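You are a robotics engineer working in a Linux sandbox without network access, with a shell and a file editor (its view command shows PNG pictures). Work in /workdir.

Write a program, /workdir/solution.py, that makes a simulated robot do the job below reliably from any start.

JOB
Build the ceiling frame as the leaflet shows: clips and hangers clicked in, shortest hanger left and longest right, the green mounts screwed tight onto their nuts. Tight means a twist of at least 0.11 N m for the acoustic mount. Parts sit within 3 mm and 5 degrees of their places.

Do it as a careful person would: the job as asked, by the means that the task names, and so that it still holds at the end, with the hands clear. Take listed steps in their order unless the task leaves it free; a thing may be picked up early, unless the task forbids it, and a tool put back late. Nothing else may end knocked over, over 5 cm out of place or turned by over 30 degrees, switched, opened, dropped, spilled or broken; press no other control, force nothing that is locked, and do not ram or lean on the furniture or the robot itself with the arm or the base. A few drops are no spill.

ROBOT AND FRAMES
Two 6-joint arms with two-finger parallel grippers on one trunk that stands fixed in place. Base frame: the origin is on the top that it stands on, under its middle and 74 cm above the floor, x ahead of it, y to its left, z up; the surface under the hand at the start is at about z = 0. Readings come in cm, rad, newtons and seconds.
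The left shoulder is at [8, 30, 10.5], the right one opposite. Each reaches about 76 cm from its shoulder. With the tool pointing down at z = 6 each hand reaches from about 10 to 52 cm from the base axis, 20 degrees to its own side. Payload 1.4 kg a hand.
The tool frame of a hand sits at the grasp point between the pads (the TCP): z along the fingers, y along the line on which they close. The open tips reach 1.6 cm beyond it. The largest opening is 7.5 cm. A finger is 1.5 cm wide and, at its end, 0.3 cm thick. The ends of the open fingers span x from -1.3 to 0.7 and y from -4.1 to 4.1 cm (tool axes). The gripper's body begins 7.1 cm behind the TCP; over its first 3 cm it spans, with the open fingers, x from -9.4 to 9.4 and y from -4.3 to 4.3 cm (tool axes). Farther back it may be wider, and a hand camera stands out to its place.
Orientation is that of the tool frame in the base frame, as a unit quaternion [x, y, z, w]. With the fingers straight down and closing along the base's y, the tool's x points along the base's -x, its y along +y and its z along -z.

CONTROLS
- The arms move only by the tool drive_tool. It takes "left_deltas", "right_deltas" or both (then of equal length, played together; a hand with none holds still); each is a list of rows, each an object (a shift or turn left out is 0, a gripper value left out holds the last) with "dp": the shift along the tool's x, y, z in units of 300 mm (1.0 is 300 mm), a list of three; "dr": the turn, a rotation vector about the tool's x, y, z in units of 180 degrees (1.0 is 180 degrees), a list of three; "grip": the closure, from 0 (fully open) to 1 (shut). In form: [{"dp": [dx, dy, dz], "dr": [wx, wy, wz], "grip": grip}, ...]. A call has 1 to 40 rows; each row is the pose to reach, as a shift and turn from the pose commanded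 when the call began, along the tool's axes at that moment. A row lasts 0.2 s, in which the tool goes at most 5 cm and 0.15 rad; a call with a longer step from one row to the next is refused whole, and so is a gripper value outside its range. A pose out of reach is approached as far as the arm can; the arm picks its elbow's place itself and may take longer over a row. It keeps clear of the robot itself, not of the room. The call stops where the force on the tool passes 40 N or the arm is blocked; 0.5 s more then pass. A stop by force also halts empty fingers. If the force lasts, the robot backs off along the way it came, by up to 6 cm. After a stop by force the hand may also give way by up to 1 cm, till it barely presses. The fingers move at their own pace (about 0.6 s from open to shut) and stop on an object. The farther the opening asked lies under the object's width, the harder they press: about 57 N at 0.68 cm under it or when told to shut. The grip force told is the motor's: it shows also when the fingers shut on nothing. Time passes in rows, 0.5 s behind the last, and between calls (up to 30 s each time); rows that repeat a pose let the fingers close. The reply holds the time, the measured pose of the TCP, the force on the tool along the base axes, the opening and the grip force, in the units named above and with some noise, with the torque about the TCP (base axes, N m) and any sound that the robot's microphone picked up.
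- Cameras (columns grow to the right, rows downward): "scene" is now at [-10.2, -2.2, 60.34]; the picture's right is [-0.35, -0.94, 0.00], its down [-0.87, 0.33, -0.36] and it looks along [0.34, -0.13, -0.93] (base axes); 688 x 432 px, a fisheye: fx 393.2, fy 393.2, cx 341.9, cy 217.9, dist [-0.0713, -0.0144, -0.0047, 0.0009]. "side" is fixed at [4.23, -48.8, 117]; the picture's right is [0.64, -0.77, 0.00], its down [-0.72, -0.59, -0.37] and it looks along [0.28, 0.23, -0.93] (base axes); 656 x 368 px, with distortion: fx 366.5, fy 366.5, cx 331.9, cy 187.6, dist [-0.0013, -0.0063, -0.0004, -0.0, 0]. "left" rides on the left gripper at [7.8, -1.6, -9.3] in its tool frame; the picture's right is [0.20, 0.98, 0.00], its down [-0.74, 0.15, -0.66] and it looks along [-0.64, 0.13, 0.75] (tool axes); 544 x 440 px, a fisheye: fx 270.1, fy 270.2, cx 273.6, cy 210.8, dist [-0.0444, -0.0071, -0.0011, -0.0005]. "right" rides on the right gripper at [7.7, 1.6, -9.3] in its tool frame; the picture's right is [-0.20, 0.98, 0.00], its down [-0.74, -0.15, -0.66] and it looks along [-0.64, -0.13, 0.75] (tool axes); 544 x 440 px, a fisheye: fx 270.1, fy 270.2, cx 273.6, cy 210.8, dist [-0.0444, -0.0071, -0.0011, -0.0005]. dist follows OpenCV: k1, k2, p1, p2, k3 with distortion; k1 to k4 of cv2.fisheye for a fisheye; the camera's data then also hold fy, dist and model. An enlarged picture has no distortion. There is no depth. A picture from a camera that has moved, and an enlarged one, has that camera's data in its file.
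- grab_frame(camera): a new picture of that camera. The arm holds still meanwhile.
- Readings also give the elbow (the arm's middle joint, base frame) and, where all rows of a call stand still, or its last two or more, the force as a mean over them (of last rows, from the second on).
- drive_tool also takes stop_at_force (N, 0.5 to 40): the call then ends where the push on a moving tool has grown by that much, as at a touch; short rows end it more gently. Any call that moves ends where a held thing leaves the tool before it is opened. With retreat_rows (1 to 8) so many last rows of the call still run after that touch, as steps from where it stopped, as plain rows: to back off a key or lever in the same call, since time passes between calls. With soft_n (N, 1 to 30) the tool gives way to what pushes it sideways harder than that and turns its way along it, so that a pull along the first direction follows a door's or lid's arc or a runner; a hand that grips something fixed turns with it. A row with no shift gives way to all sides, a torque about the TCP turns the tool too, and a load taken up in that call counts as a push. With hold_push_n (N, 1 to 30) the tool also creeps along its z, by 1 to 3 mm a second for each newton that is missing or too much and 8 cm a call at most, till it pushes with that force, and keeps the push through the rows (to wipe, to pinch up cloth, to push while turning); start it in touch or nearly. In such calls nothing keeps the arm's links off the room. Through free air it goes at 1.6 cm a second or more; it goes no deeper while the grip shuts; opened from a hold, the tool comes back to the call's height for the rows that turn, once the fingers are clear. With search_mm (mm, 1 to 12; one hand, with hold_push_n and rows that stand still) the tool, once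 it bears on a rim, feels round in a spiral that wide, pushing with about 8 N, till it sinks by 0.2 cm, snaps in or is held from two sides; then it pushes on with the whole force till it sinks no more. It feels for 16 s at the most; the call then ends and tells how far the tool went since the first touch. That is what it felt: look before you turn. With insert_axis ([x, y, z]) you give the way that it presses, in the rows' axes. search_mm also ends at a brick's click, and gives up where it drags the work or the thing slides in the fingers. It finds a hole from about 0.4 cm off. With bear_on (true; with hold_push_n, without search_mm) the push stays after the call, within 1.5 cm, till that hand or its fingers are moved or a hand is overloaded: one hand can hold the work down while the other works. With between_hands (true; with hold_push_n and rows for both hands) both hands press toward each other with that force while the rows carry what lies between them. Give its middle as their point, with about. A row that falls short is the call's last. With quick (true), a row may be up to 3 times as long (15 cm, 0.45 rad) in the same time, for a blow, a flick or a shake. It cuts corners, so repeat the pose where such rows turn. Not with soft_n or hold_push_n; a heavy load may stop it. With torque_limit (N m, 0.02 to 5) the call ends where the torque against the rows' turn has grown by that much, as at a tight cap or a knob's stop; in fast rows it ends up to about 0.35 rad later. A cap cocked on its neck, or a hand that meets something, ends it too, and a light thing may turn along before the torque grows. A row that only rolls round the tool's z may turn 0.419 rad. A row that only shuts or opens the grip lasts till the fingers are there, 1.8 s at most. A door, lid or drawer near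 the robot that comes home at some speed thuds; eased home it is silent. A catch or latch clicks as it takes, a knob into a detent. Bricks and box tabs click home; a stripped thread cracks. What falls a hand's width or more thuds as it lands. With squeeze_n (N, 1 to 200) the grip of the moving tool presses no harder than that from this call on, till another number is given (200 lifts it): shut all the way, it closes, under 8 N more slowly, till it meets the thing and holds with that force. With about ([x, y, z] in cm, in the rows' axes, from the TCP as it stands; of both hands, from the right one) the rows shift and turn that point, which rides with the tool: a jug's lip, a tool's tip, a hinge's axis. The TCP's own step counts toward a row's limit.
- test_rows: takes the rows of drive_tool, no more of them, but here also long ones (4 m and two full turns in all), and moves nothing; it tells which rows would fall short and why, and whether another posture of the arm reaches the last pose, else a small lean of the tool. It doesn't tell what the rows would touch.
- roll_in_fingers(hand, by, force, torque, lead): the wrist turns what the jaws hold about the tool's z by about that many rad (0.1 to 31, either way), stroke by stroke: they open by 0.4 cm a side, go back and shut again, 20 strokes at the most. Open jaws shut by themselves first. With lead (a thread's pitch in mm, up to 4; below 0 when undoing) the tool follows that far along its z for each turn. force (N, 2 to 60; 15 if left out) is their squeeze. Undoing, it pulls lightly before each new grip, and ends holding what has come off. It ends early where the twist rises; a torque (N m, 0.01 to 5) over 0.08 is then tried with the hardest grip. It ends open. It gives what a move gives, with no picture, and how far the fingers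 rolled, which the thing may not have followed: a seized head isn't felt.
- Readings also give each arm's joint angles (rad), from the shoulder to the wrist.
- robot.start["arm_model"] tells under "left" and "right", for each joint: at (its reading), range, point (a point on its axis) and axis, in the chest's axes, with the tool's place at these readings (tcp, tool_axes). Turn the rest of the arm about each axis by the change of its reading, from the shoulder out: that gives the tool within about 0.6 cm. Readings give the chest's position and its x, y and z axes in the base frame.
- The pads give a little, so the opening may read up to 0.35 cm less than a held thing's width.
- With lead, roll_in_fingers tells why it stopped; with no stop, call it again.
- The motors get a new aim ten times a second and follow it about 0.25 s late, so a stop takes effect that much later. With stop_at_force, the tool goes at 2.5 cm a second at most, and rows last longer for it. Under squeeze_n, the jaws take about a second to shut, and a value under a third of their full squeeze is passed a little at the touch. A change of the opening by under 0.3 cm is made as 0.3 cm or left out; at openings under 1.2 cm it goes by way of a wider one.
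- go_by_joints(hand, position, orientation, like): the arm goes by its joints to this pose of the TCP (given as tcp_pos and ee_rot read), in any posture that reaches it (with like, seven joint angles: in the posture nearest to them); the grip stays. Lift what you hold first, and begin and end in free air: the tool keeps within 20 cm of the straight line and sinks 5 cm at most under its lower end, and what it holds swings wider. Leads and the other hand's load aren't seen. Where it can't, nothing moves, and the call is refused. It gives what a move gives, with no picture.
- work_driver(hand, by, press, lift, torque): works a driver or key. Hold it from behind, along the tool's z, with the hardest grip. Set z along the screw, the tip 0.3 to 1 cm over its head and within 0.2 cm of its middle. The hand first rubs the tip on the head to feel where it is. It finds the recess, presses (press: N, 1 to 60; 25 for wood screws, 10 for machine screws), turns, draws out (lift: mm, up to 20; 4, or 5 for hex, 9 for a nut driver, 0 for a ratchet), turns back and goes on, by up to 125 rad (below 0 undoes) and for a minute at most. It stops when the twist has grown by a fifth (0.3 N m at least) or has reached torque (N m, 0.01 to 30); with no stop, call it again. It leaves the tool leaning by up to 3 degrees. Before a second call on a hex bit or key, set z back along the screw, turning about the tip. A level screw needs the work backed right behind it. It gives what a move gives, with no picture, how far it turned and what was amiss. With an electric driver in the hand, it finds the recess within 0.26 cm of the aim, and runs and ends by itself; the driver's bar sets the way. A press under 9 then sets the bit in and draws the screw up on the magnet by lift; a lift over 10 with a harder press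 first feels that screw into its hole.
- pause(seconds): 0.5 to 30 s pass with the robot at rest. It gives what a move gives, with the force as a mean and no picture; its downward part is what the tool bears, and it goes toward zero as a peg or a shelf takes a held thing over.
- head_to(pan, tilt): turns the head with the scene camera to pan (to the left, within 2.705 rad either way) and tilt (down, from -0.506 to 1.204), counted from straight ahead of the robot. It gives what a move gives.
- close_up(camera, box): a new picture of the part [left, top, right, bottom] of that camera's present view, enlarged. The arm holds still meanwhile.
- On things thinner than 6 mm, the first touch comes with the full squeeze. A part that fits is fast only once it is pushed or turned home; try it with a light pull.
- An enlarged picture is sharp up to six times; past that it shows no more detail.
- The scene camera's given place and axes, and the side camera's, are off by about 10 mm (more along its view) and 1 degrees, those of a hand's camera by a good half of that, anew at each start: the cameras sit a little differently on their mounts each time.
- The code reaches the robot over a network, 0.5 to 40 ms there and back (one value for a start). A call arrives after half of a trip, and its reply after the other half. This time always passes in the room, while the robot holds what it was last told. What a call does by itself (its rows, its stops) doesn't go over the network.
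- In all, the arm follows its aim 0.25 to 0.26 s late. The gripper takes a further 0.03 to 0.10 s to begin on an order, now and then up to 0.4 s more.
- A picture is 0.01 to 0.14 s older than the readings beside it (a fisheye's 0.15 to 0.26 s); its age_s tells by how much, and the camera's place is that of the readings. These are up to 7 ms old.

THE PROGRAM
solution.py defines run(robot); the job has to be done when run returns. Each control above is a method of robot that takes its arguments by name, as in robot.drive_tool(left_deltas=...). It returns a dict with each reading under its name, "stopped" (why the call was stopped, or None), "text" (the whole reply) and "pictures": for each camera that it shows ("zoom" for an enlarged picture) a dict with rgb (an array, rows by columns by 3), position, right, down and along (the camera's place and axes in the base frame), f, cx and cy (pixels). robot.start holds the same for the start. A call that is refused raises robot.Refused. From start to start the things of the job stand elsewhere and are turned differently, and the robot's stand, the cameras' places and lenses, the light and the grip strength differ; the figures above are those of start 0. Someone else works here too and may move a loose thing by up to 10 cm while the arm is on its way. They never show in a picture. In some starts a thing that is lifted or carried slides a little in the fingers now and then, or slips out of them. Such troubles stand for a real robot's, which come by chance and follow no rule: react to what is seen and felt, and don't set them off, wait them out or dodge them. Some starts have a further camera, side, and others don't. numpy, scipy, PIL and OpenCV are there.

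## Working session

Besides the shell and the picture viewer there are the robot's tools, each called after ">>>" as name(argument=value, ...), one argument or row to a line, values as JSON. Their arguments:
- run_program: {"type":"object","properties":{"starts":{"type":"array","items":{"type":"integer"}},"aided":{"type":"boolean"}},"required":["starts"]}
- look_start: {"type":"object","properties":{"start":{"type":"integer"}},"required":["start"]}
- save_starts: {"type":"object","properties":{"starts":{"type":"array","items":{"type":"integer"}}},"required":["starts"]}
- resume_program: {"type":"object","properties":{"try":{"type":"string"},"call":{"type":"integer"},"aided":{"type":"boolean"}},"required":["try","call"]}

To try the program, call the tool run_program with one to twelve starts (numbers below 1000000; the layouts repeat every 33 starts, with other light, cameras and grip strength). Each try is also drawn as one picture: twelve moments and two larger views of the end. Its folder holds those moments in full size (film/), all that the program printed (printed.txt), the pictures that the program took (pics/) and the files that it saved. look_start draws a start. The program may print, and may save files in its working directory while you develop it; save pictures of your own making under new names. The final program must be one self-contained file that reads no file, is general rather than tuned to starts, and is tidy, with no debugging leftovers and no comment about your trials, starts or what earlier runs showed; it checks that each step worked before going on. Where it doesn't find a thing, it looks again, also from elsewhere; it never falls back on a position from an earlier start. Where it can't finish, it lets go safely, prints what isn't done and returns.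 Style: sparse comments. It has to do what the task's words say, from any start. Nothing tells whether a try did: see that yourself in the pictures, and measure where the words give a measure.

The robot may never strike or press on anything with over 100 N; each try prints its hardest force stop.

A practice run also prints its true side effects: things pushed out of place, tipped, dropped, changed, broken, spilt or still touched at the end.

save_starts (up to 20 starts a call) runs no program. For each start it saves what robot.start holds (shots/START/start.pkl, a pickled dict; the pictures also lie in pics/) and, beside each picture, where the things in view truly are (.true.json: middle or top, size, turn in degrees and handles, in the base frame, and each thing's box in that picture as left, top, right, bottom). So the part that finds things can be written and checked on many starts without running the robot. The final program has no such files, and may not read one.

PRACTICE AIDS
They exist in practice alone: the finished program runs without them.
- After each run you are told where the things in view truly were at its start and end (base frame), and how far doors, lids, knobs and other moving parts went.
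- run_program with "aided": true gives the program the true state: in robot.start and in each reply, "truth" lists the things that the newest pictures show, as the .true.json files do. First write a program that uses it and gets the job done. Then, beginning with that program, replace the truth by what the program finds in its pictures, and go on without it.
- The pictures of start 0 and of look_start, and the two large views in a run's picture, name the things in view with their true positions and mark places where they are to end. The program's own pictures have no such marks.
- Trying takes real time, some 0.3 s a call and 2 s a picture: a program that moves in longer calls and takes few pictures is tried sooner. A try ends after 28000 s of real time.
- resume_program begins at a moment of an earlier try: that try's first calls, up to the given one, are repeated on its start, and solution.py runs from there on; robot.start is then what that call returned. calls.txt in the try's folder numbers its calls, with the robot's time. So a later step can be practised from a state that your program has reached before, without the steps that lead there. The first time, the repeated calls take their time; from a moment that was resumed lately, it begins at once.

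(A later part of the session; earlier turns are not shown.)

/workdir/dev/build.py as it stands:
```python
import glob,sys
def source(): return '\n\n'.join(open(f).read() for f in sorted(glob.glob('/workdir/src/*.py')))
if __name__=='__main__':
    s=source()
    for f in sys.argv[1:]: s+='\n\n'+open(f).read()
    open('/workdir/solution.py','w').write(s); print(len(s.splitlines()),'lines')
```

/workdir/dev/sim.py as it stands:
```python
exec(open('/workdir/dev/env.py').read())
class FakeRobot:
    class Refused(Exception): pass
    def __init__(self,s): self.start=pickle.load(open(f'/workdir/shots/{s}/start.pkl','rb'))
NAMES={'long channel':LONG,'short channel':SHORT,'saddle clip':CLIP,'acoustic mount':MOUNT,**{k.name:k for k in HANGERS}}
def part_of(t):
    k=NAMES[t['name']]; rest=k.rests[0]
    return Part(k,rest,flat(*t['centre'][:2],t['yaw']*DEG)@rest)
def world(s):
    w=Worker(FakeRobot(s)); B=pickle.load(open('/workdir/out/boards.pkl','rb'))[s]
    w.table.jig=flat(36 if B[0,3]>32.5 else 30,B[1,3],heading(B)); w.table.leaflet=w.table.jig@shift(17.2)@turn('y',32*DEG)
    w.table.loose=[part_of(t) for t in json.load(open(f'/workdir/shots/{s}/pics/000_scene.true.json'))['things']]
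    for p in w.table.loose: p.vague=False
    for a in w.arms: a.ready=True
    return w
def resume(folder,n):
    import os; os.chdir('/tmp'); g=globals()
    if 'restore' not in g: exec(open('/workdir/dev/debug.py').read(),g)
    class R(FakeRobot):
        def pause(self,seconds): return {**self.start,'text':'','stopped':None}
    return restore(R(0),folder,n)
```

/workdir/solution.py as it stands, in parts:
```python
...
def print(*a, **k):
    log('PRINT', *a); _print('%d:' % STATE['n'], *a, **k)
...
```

```bash
cd /workdir && cat src/00_geometry.py src/10_models.py
```

```text
"""Builds the ceiling frame: channels, clips, hangers and mounts, in the leaflet's order.

Lengths are in cm. Poses are 4x4 matrices; twists are (shift, rotation vector).
"""
import itertools

import cv2
import numpy as np
from scipy.spatial.transform import Rotation

DEG = np.pi / 180


class Trouble(Exception):
    """A step did not work."""


class Blocked(Trouble):
    """The hand has met something on its way."""


class Lost(Trouble):
    """A part is no longer where it was known to be."""

    def __init__(self, part):
        super().__init__(f'the {part.kind.name} is gone')
        part.lost = True


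# ---------------------------------------------------------------- geometry

def shift(x=0.0, y=0.0, z=0.0):
    T = np.eye(4)
    T[:3, 3] = x, y, z
    return T


def turn(axis, angle):
    """Rotation about x, y or z by an angle, or by an array of angles."""
    i = 'xyz'.index(axis)
    j, k = (i + 1) % 3, (i + 2) % 3
    T = np.zeros(np.shape(angle) + (4, 4))
    T[..., i, i] = T[..., 3, 3] = 1
    T[..., j, j] = T[..., k, k] = np.cos(angle)
    T[..., k, j] = np.sin(angle)
    T[..., j, k] = -T[..., k, j]
    return T


def inv(T):
    out = np.zeros_like(T)
    out[..., :3, :3] = np.swapaxes(T[..., :3, :3], -1, -2)
    out[..., :3, 3:] = -out[..., :3, :3] @ T[..., :3, 3:]
    out[..., 3, 3] = 1
    return out


def apply(T, points):
    return np.asarray(points) @ np.swapaxes(T[..., :3, :3], -1, -2) + T[..., None, :3, 3]


def twist(x):
    x = np.asarray(x, float)
    T = np.zeros(x.shape[:-1] + (4, 4))
    T[..., :3, :3] = Rotation.from_rotvec(x[..., 3:]).as_matrix()
    T[..., :3, 3] = x[..., :3]
    T[..., 3, 3] = 1
    return T


def untwist(T):
    return np.concatenate([T[..., :3, 3], Rotation.from_matrix(T[..., :3, :3]).as_rotvec()], -1)


def adjoint(T):
    """Takes a small twist in the frame T to the frame that T is given in."""
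    R = T[:3, :3]
    return np.block([[R, np.cross(T[:3, 3], R.T).T], [np.zeros((3, 3)), R]])


def moved(cov, T):
    A = adjoint(T)
    return A @ cov @ A.T


def spread(shifts, degrees):
    """Covariance of a twist."""
    return np.diag(np.r_[np.broadcast_to(shifts, 3), np.broadcast_to(degrees, 3) * DEG] ** 2)


def gap(A, B):
    """Distance and angle (degrees) between two poses."""
    x = untwist(inv(A) @ B)
    return np.linalg.norm(x[..., :3], axis=-1), np.linalg.norm(x[..., 3:], axis=-1) / DEG


def heading(T):
    return np.arctan2(T[1, 0] - T[0, 1], T[0, 0] + T[1, 1])


def flat(x, y, yaw):
    return shift(x, y) @ turn('z', yaw)


def rectangle(x0, x1, y0, y1, z, inset=0.0):
    x0, x1 = min(x0, x1) + inset, max(x0, x1) - inset
    y0, y1 = min(y0, y1) + inset, max(y0, y1) - inset
    return np.array([(x0, y0, z), (x1, y0, z), (x1, y1, z), (x0, y1, z)])


def circle(r, z, n=24):
    a = np.arange(n) * 2 * np.pi / n
    return np.c_[r * np.cos(a), r * np.sin(a), np.full(n, z)]


def box(x0, x1, y0, y1, z0, z1):
    return np.array([rectangle(x0, x1, y0, y1, z0), rectangle(x0, x1, y0, y1, z1)])


def cylinder(r, z0, z1, n=24):
    return np.array([circle(r, z0, n), circle(r, z1, n)])


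class Shape:
    """A body made of convex solids, each a stack of rings of corners; telltale weighs what sets it apart."""

    def __init__(self, solids, telltale=lambda x, y, z: np.isfinite(x)):
        self.solids, self.telltale = solids, telltale
        starts, ends, faces1, faces2, planes = [], [], [], [], []
        for S in solids:
            rings, n, _ = S.shape
            nxt = np.roll(S, -1, 1)
            sides = np.cross(nxt[1:] - S[:-1], S[1:] - nxt[:-1]).reshape(-1, 3)
            caps = [np.cross(S[i] - S[i].mean(0), nxt[i] - S[i].mean(0)).sum(0) for i in (0, -1)]
            normals = np.vstack([sides, caps])
            at = np.vstack([S[:-1].reshape(-1, 3), S[0, 0], S[-1, 0]])
            normals /= np.linalg.norm(normals, axis=1, keepdims=True)
            normals *= np.sign(((at - S.mean((0, 1))) * normals).sum(1))[:, None]
            planes.append(np.c_[normals, (normals * at).sum(1)])
            sides = normals[:-2].reshape(rings - 1, n, 3)
            bands = np.concatenate([np.tile(normals[-2], (1, n, 1)), sides, np.tile(normals[-1], (1, n, 1))])
            starts += [S, S[:-1]]
            ends += [nxt, S[1:]]
            faces1 += [bands[:-1], sides]
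            faces2 += [bands[1:], np.roll(sides, 1, 1)]
        self.starts, self.ends, self.faces1, self.faces2 = (
            np.vstack([a.reshape(-1, 3) for a in group]) for group in (starts, ends, faces1, faces2))
        self.smooth = (self.faces1 * self.faces2).sum(1) > 0.93
        self.planes = np.vstack(planes)
        self.first = np.cumsum([0] + [len(p) for p in planes[:-1]])
        self.low, self.high = self.starts.min(0), self.starts.max(0)
        self.middle = (self.low + self.high) / 2
        self.radius = np.linalg.norm(self.high - self.middle)
        middles = (self.starts + self.ends) / 2
        past1, past2, outside = (self.distance(middles + 0.01 * (a * self.faces1 + b * self.faces2))
                                 for a, b in ((1, -1), (-1, 1), (1, 1)))
        self.seam = (np.minimum(past1, past2) < 0) & (outside > 0) & ~self.smooth

    def emphasis(self, points):
        """Weights that give the telltale points up to half of the say."""
        marks = self.telltale(*points.T)
        return np.where(marks, marks * np.clip((marks == 0).sum() / (marks.sum() + 1), 1, 10), 1)

    def placed(self, T):
        return [apply(T, S) for S in self.solids]

    def distance(self, points):
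        """No more than the distance from each point to the body; below 0 inside it."""
        return np.maximum.reduceat(points @ self.planes[:, :3].T - self.planes[:, 3], self.first, -1).min(-1)

    def hides(self, eye, points, slack=0.0):
        """Which points lie behind the body, grown by slack, as seen from eye."""
        rays = points - eye
        length = np.linalg.norm(rays, axis=1)
        hidden = np.linalg.norm(np.cross(rays, self.middle - eye), axis=1) < (self.radius + slack) * length
        if hidden.any():
            rate = (self.planes[:, :3] @ rays[hidden].T).astype('f4') + np.float32(1e-9)
            t = (self.planes[:, 3:] - self.planes[:, :3] @ eye[:, None] + slack - 0.004).astype('f4') / rate
            enter = np.maximum.reduceat(np.where(rate < 0, t, 0), self.first)
            leave = np.minimum.reduceat(np.where(rate < 0, 9, t), self.first)
            hidden[hidden] = (enter < np.minimum(leave, 1 - 0.03 / length[hidden])).any(0)
        return hidden

    def edge_points(self, eye, step):
        """Edge numbers and fractions along them of points that face eye, about step rad apart."""
        sight = eye - (self.starts + self.ends) / 2
        far = np.linalg.norm(sight, axis=1)
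        sight /= far[:, None]
        c1, c2 = (self.faces1 * sight).sum(1), (self.faces2 * sight).sum(1)
        shown = np.where(self.smooth, c1 * c2 < 0, np.maximum(c1, c2) > 0.05) & ~self.seam
        n = np.linalg.norm(np.cross(self.ends - self.starts, sight), axis=1) / far / step
        n = np.where(shown & (n > 0.3), np.clip(n, 1, 150), 0).astype(int)
        edge = np.repeat(np.arange(len(n)), n)
        return edge, (np.arange(len(edge)) - np.repeat(np.cumsum(n) - n, n) + 0.5) / n[edge]

    def at(self, edge, fraction):
        return self.starts[edge] + fraction[:, None] * (self.ends[edge] - self.starts[edge])
# ---------------------------------------------------------------- the things

SIDES = (1, -1)
ROWS = (10.5, 0.0, -10.5)
COLUMNS = (7.2, -7.2)
UPRIGHT, DOWN = np.eye(4), turn('y', np.pi)


def jig_shape():
    def block(x0, x1, y0, y1, top):
        return np.array([rectangle(x0, x1, y0, y1, 1.2), rectangle(x0, x1, y0, y1, top - 0.3),
                         rectangle(x0, x1, y0, y1, top, 0.3)])

    def pocket(end, top):
        return Shape([block(end, end + 1.34, -3.71, 3.71, top)]
                     + [block(end - 1.26, end, 2.41 * s, 3.71 * s, top) for s in SIDES])

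    solids = [box(-13.5, 13.5, -17, 17, 0, 1.2)]
    for s in SIDES:
        for y in ROWS:
            solids += pocket(11.56, 4.1).placed(flat(0, y, (1 - s) * np.pi / 2))
        for x in COLUMNS:
            solids += pocket(15.06, 2.3).placed(flat(x, 0, s * np.pi / 2))
        solids += [cylinder(0.37, 1.2, 1.22, 16) + [12.3 * s, 15.8 * t, 0] for t in SIDES]
    return Shape(solids)


def channel_shape(length, tabs):
    a = length / 2
    solids = [box(-a, a, -2.35, 2.35, 0, 0.08)]
    for s in SIDES:
        solids += [box(-a, a, 2.27 * s, 2.35 * s, 0.08, 1.72), box(-a, a, 1.75 * s, 2.35 * s, 1.72, 1.8)]
        if tabs:
            solids.append(np.array([rectangle(x * s, 1.68 * s, -1.2, 1.2, z)
                                    for x, z in ((1.35, 0.08), (1.35, 0.45), (1.6, 0.75))]))
    return Shape(solids, lambda x, y, z: (np.abs(x) > a - 0.01) | (np.abs(y) < 1.3))


def clip_shape(ribs):
    solids = [box(-2.7, 2.7, -2.11, 2.11, 2.84, 3.07), cylinder(0.36, 3.07, 3.09, 16)]
    solids += [box(-2.23, 2.23, 1.14 * s, 1.52 * s, 3.07, 3.12) for s in SIDES if ribs]
    for s in SIDES:
        solids.append(box(2.45 * s, 2.7 * s, -2.11, 2.11, 1.19, 2.84))
        solids.append(np.array([rectangle(2.45 * s, 2.7 * s, -y, y, z, inset)
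                                for y, z, inset in ((1.47, 0, 0.1), (1.7, 0.4, 0), (1.7, 1.19, 0))]))
    return Shape(solids)


def hanger_shape(length):
    return Shape([np.array([rectangle(-1.3, 1.3, -1.7, 1.7, 0, 0.36), rectangle(-1.3, 1.3, -1.7, 1.7, 0.4)]),
                  box(-1.3, 1.3, 1.46, 1.7, 0.4, 2.82), box(-1.3, 1.3, -1.46, -1.7, 0.4, 2.82),
                  box(-1.3, 1.3, -1.7, 1.7, 2.82, 3.08), cylinder(0.575, 3.08, 3.58, 6),
                  cylinder(0.575, length - 1.57, length - 1.07, 6),
                  np.array([circle(0.27, 3.58), circle(0.27, length - 0.12), circle(0.19, length)])],
                 lambda x, y, z: (z > 4) * (1 + ((z > length - 0.13) | (np.hypot(x, y) > 0.4))))


def mount_shape():
    return Shape([cylinder(1.58, 0, 0.3), cylinder(1.45, 0.3, 2.6), cylinder(1.9, 2.6, 2.9),
                  cylinder(0.38, 2.9, 2.92, 16)])


def finger_shape(opening):
    def ring(z, thick, side):
        u = (1.6 - z) / 6.4
        back, inner = -0.7 - 5.8 * u, -0.05 + 0.36 * u
        corners = ((0.6, inner), (back, inner), (back, (inner + thick) / 2), (0.6, thick))
        return [(x, side * (opening / 2 + y), z) for x, y in corners]

    levels = ((1.6, 0.27), (-1.02, 0.736), (-4.8, 2.33))
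    return Shape([np.array([ring(*a, s), ring(*b, s)]) for s in SIDES for a, b in zip(levels, levels[1:])])


def hand_balls(opening, side):
    """The gripper and its camera as balls (x, y, z, radius) in the tool frame."""
    finger = [(0.45, 1.45, 0.16), (-0.6, 1.45, 0.16), (0.35, 0.4, 0.27), (-1.55, 0.4, 0.25), (0.25, -1, 0.4),
              (-1.3, -1, 0.35), (-2.7, -1, 0.3), (-0.2, -2.8, 0.8), (-2.2, -2.8, 0.65), (-4.1, -2.8, 0.5),
              (-0.5, -4.4, 1.15), (-2.8, -4.3, 1.05), (-5, -4.3, 1.0)]
    finger += [(x, -6, 1.45) for x in (-0.6, -3.1, -5.6, -8.1)]
    return np.array([(x, s * (opening / 2 + r), z, r) for x, z, r in finger for s in SIDES]
                    + [(x, y, -8.6, 2.0) for x in (-4.4, -1.2, -7.6) for y in (-3.2, 0, 3.2)]
                    + [(-4.4, 0, -12, 3.6), (3.5, -0.8 * side, -12.5, 1.6), (8.4, -1.7 * side, -9.8, 2.3)])


class Grasp:
    """A tool pose in a part's frame. A final one serves to fit the part, a rough one only to shift it."""

    def __init__(self, pose, width, final, price):
        self.pose, self.width, self.final, self.price = pose, width, final, price
        self.rough = price >= 2


def pinches(point, width, headings, leans, depth, final=(), price=0.0, cants=(0,), tilt=UPRIGHT):
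    """Grasps with the middle of the fingertips depth past point; a positive lean lowers the camera."""
    return [Grasp(shift(*point) @ inv(tilt) @ turn('z', h * DEG) @ turn('x', cant * DEG) @ turn('y', -lean * DEG)
                  @ DOWN @ shift(z=depth - 1.6), width, lean in final, price + abs(cant) / 20)
            for h in headings for lean in leans for cant in cants]


class Kind:
    """A sort of part. Its odd rests and grasps are for when it has fallen; least is the score of a true sighting."""

    def __init__(self, name, shape, least, entry, symmetry, tilts, grasps, spans, odd_tilts=(), odd_grasps=(),
                 boxes=None):
        self.name, self.shape, self.least, self.entry, self.spans = name, shape, least, entry, spans
        self.alike = turn('z', np.arange(symmetry) * 2 * np.pi / symmetry)
        self.rests = [self.rest(tilt) for tilt in tilts]
        self.all_rests = self.rests + [self.rest(tilt) for tilt in odd_tilts]
        self.grasps, self.all_grasps = grasps, grasps + list(odd_grasps)
        self.boxes = np.array(boxes or [(shape.low, shape.high)], float)
        self.family, self.detailed = [self], shape
        balls = []
        for low, high in self.boxes:
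            r = min((high - low).min() / 2, 1.0)
            grid = [np.linspace(a + r, b - r, int(np.ceil((b - a - 2 * r) / 2.5)) + 1) for a, b in zip(low, high)]
            balls += [(*p, r) for p in itertools.product(*grid)]
        self.balls = np.array(balls)

    def rest(self, tilt):
        """The pose in which the part, turned so, lies on the table with its middle over the origin."""
        middle = apply(tilt, [self.shape.middle])[0]
        return shift(-middle[0], -middle[1], -apply(tilt, self.shape.starts)[:, 2].min()) @ tilt

    def jolt(self, random, far):
        """A random turn about the part's middle that moves its ends by about far."""
        half = self.shape.high - self.shape.middle
        angles = np.minimum(far / np.sqrt(half @ half - half ** 2), 0.45) * random.normal(size=3)
        return shift(*self.shape.middle) @ twist(np.r_[0, 0, 0, angles]) @ shift(*-self.shape.middle)


def channel_kind(name, length):
    grasps = []
    for lean, s in itertools.product(range(-24, 41, 8), SIDES):
        height, way = 0.7 + 0.6 * abs(np.sin(lean * DEG)), ([90 - 90 * s], [lean], 0)
        for x in (0, 3, -3, 6, -6):
            grasps += pinches((x - 0.9 * s, 0, height), 4.7, *way, final=[lean], price=abs(x) / 4)
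        for x, y in itertools.product((3.5, -3.5), (2.05, -2.05)):
            grasps += pinches((x - 0.9 * s, y, height + 0.1), 0.6, *way, price=2)
    spans = [(shift(x, 0, 1.1), 4.7) for x in range(-9, 10, 3)]
    return Kind(name, channel_shape(length, length < 25), 0.42, 1.1, 2, [UPRIGHT], grasps, spans)


def clip_kind():
    grasps = pinches((0, 0, 2.1), 5.4, (90, 270), range(-36, 55, 6), 0.5, final=range(-30, 43))
    grasps += pinches((0, 0, 2.95), 4.2, (0, 180), range(-36, 61, 6), 0.7)
    grasps += pinches((0, 0, 2.4), 5.4, (70, 90, 110, 250, 270, 290), (40, 46, 52), 0.5, price=2, cants=CANTS)
    odd = pinches((0, 0, 1.8), 5.4, (90, 270), range(60, 320, 8), 0.5, price=0.3)
    for s in SIDES:
        odd += pinches((2.57 * s, 0, 1.7), 4.2, (0, 180), range(0, 360, 8), 0.5, price=0.5)
    spans = [(shift(0, y, z) @ turn('z', np.pi / 2), 5.4) for y in (-1.2, 0, 1.2) for z in (1.2, 2.3)]
    spans += [(shift(x, 0, z), 4.2) for x, z in ((0, 2.95), (1.5, 2.95), (2.57, 2.6), (2.57, 1.6))]
    return Kind('clip', clip_shape(False), 0.44, 2.9, 2, [UPRIGHT], grasps, spans,
                [DOWN, turn('x', np.pi / 2), turn('y', np.pi / 2)], odd)


def hanger_kind(name, length, droop, hold, width):
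    lying, on_wall = turn('y', (90 + droop) * DEG), turn('y', (90 + 1.45 * droop) * DEG) @ turn('z', np.pi / 2)
    grasps = pinches((0, 0, length - 1.3), 1.0, (0, 180), range(-30, 43, 6), 0.6, final=range(-30, 43))
    grasps += pinches((0, 0, hold), width, (0, 180), range(52, 141, 8), 0.4)
    grasps += pinches((-0.4, 0, 1.8), 3.4, (0, 180), range(-24, 49, 8), 0.4, price=2, tilt=lying)
    grasps += pinches((-0.9, 0, 1.6), 4.0, [h for h in range(0, 360, 30) if h % 180], range(16, 49, 8), 0.4,
                      price=3, tilt=lying)
    odd = pinches((0, 0, hold), width, (60, 90, 120, 240, 270, 300), range(4, 141, 8), 0.4, price=0.3)
    odd += pinches((0, 0, 1.7), 3.4, (0, 180), range(48, 313, 12), 0.4, price=0.6)
    odd += pinches((0, 0, 2.9), 2.6, (90, 270), [*range(48, 133, 12), *range(228, 313, 12)], 0.4, price=0.6)
    boxes = [((-1.3, -1.7, 0), (1.3, 1.7, 3.1)), ((-0.5, -0.5, 3.1), (0.5, 0.5, length))]
    spans = [(shift(z=z), 3.4) for z in (1, 2.2)] + [(shift(z=z) @ turn('z', np.pi / 2), 2.6) for z in (0.3, 2.9)]
    spans += [(shift(z=z) @ turn('z', a * DEG), 0.6) for z in (4.6, length - 2.5) for a in range(0, 180, 45)]
    return Kind(name, hanger_shape(length), 0.34, 1.75, 2, [lying, UPRIGHT], grasps, spans, [on_wall], odd, boxes)


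def mount_kind():
    grasps = pinches((0, 0, 2.75), 3.8, range(0, 360, 15), range(0, 57, 8), 0.8, final=range(41))
    grasps += pinches((0, 0, 2.5), 3.8, range(0, 360, 8), (46, 52), 0.7, price=2, cants=CANTS)
    odd = pinches((0, 0, 2.75), 3.8, (0, 180), [*range(64, 137, 8), *range(-136, -23, 8)], 0.6, price=0.3)
    odd += pinches((0, 0, 0.15), 3.16, range(0, 360, 15), range(-180, -123, 8), 0.6, price=0.3)
    odd += pinches((0, 0, 0.15), 3.16, range(0, 360, 15), (132, 140, 148), 0.6, price=0.3)
    spans = [(shift(z=z), width) for z, width in ((0.15, 3.16), (1.4, 2.9), (2.75, 3.8))]
    spans += [(shift(0.7, 0, 1.45) @ turn('x', np.pi / 2), 2.9)]
    return Kind('mount', mount_shape(), 0.42, 1.0, 24, [UPRIGHT], grasps, spans, [DOWN, turn('y', 83 * DEG)], odd)


CANTS = (0, 20, -20)
CHANNELS = LONG, SHORT = channel_kind('long channel', 30), channel_kind('short channel', 23)
CLIP, MOUNT = clip_kind(), mount_kind()
HANGERS = [hanger_kind('short hanger', 7.5, 0, 6.2, 1.0), hanger_kind('medium hanger', 9.5, 0, 8.2, 1.0),
           hanger_kind('long hanger', 11.5, 6, 7.0, 0.58)]
ON_HEAD, ON_SIDE = MOUNT.all_rests[1:]
CLIP.detailed = clip_shape(True)
LONG.family = SHORT.family = CHANNELS
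HANGERS[0].family = HANGERS[1].family = HANGERS[2].family = HANGERS
JIG = jig_shape()
LEAFLET = Shape([box(0, 0.3, -21.15, 21.15, 0, 30.2)])

# The head's pole and the arms' bases as boxes, and the balls round a hand that the robot keeps off them
STAND = [(shift(), (-4.4, -4.4, 0), (4.4, 4.4, 7.4), 0),
         (shift(0.6, 0, 9) @ turn('y', -20 * DEG), (-2, -2.1, 0), (2, 2.1, 60), 0),
         *[(shift(6, 30 * s), (-3.5, -y, 0), (3.5, y, z), 0) for s in SIDES for y, z in ((10.9, 7), (3.5, 13.3))]]
PEDESTALS = Shape([apply(T, box(*np.c_[low, high].ravel())) for T, low, high, _ in STAND[:1] + STAND[2:]])
GUARD = np.array([(-3.95, 0, -7.15, 7.4), (8.3, -1.85, -11.3, 2), (-0.35, 3.5, -0.5, 2), (-0.35, -3.5, -0.5, 2)])

# The places in the jig's frame, step by step
STEPS = [[(LONG, shift(x, 0, 1.2) @ turn('z', np.pi / 2)) for x in COLUMNS],
         [(SHORT, shift(0, y, 3.0)) for y in ROWS],
         [(CLIP, shift(x, y, 1.9) @ turn('z', np.pi / 2)) for x in COLUMNS for y in ROWS],
         *[[(kind, shift(0, y, 3.08))] for kind, y in zip(HANGERS, ROWS)],
         [(MOUNT, shift(0, y, 2.01 + kind.shape.high[2])) for kind, y in zip(HANGERS, ROWS)]]
```

```bash
cd /workdir && (timeout 500 python3 dev/t_plan.py 0 1 2 3 & timeout 500 python3 dev/t_plan.py 4 5 6 7 & wait) 2>&1 | cut -c1-200; python3 dev/unused.py; awk 'length>120' src/*.py
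```

```text
0 -16 sc:L0R0 cc:R42(e0.44) sh:L52R12 mh:L18R52R12 lh:L0rL60R12 [168, 150, 150] 15s
4 -16 sc:L0R8 cc:R36R12 sh:L16rL52R12 mh:L24rL52R12 lh:L8rL60R12 mm:L32R16 [168, 156, 150] 17s
1 12 cc:R0L6 cc:R24L6 cc:R24L6 sh:L52L6 mh:L24rL52L12 lh:L4L60L24 [246, 150, 138] 14s
2 0 cc:R24L12 sh:L2L52L12 mh:L0rL52R18 lh:L60R18 [216, 132, 132] 12s
5 24 cc:R0L0 cc:R0L6 cc:R12L6 cc:R12L6 sh:L42R52L6 mh:L40rR52L12 lh:L20R60L12 mm:L49rL16 [246, 180, 150] 25s
3 -11 cc:R24R24 sh:L2L52R18 mh:L18L52R12 lh:L68R12 mm:L0R16 [150, 150, 150] 13s
6 -17 sc:L0R0 sc:L8R8 sh:L68R12 mh:L52R12 lh:L0rL60R12 mm:L32R16 mm:L32R16 [168, 162, 150] 16s
7 4 cc:R0L6 cc:R24L18 sh:L8rL52L6 mh:L52L18 lh:L0rL60R18 [240, 150, 132] 12s
unused arg dump w
unused def restore
unused local restore start
unused local restore Refused
unused def truth_of
unused def persistent_id
unused def persistent_load
undefined {'traceback', 'time', 'sys', '_os', 'pickle'}
unused global _
```

```bash
cd /workdir && python3 dev/build.py && python3 dev/unused.py; python3 -c "import solution; print('ok')"; wc -l solution.py; grep -n "open(\|pickle\|truth\|log(\|INJECT" solution.py; cp solution.py /tmp/solution_clean1.py
```

```text
2204 lines
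undefined set()
unused global _
ok
2204 solution.py
419:        self.log = cv2.GaussianBlur(np.log(self.rgb.astype('f4') + 25), (0, 0), 0.8)
```

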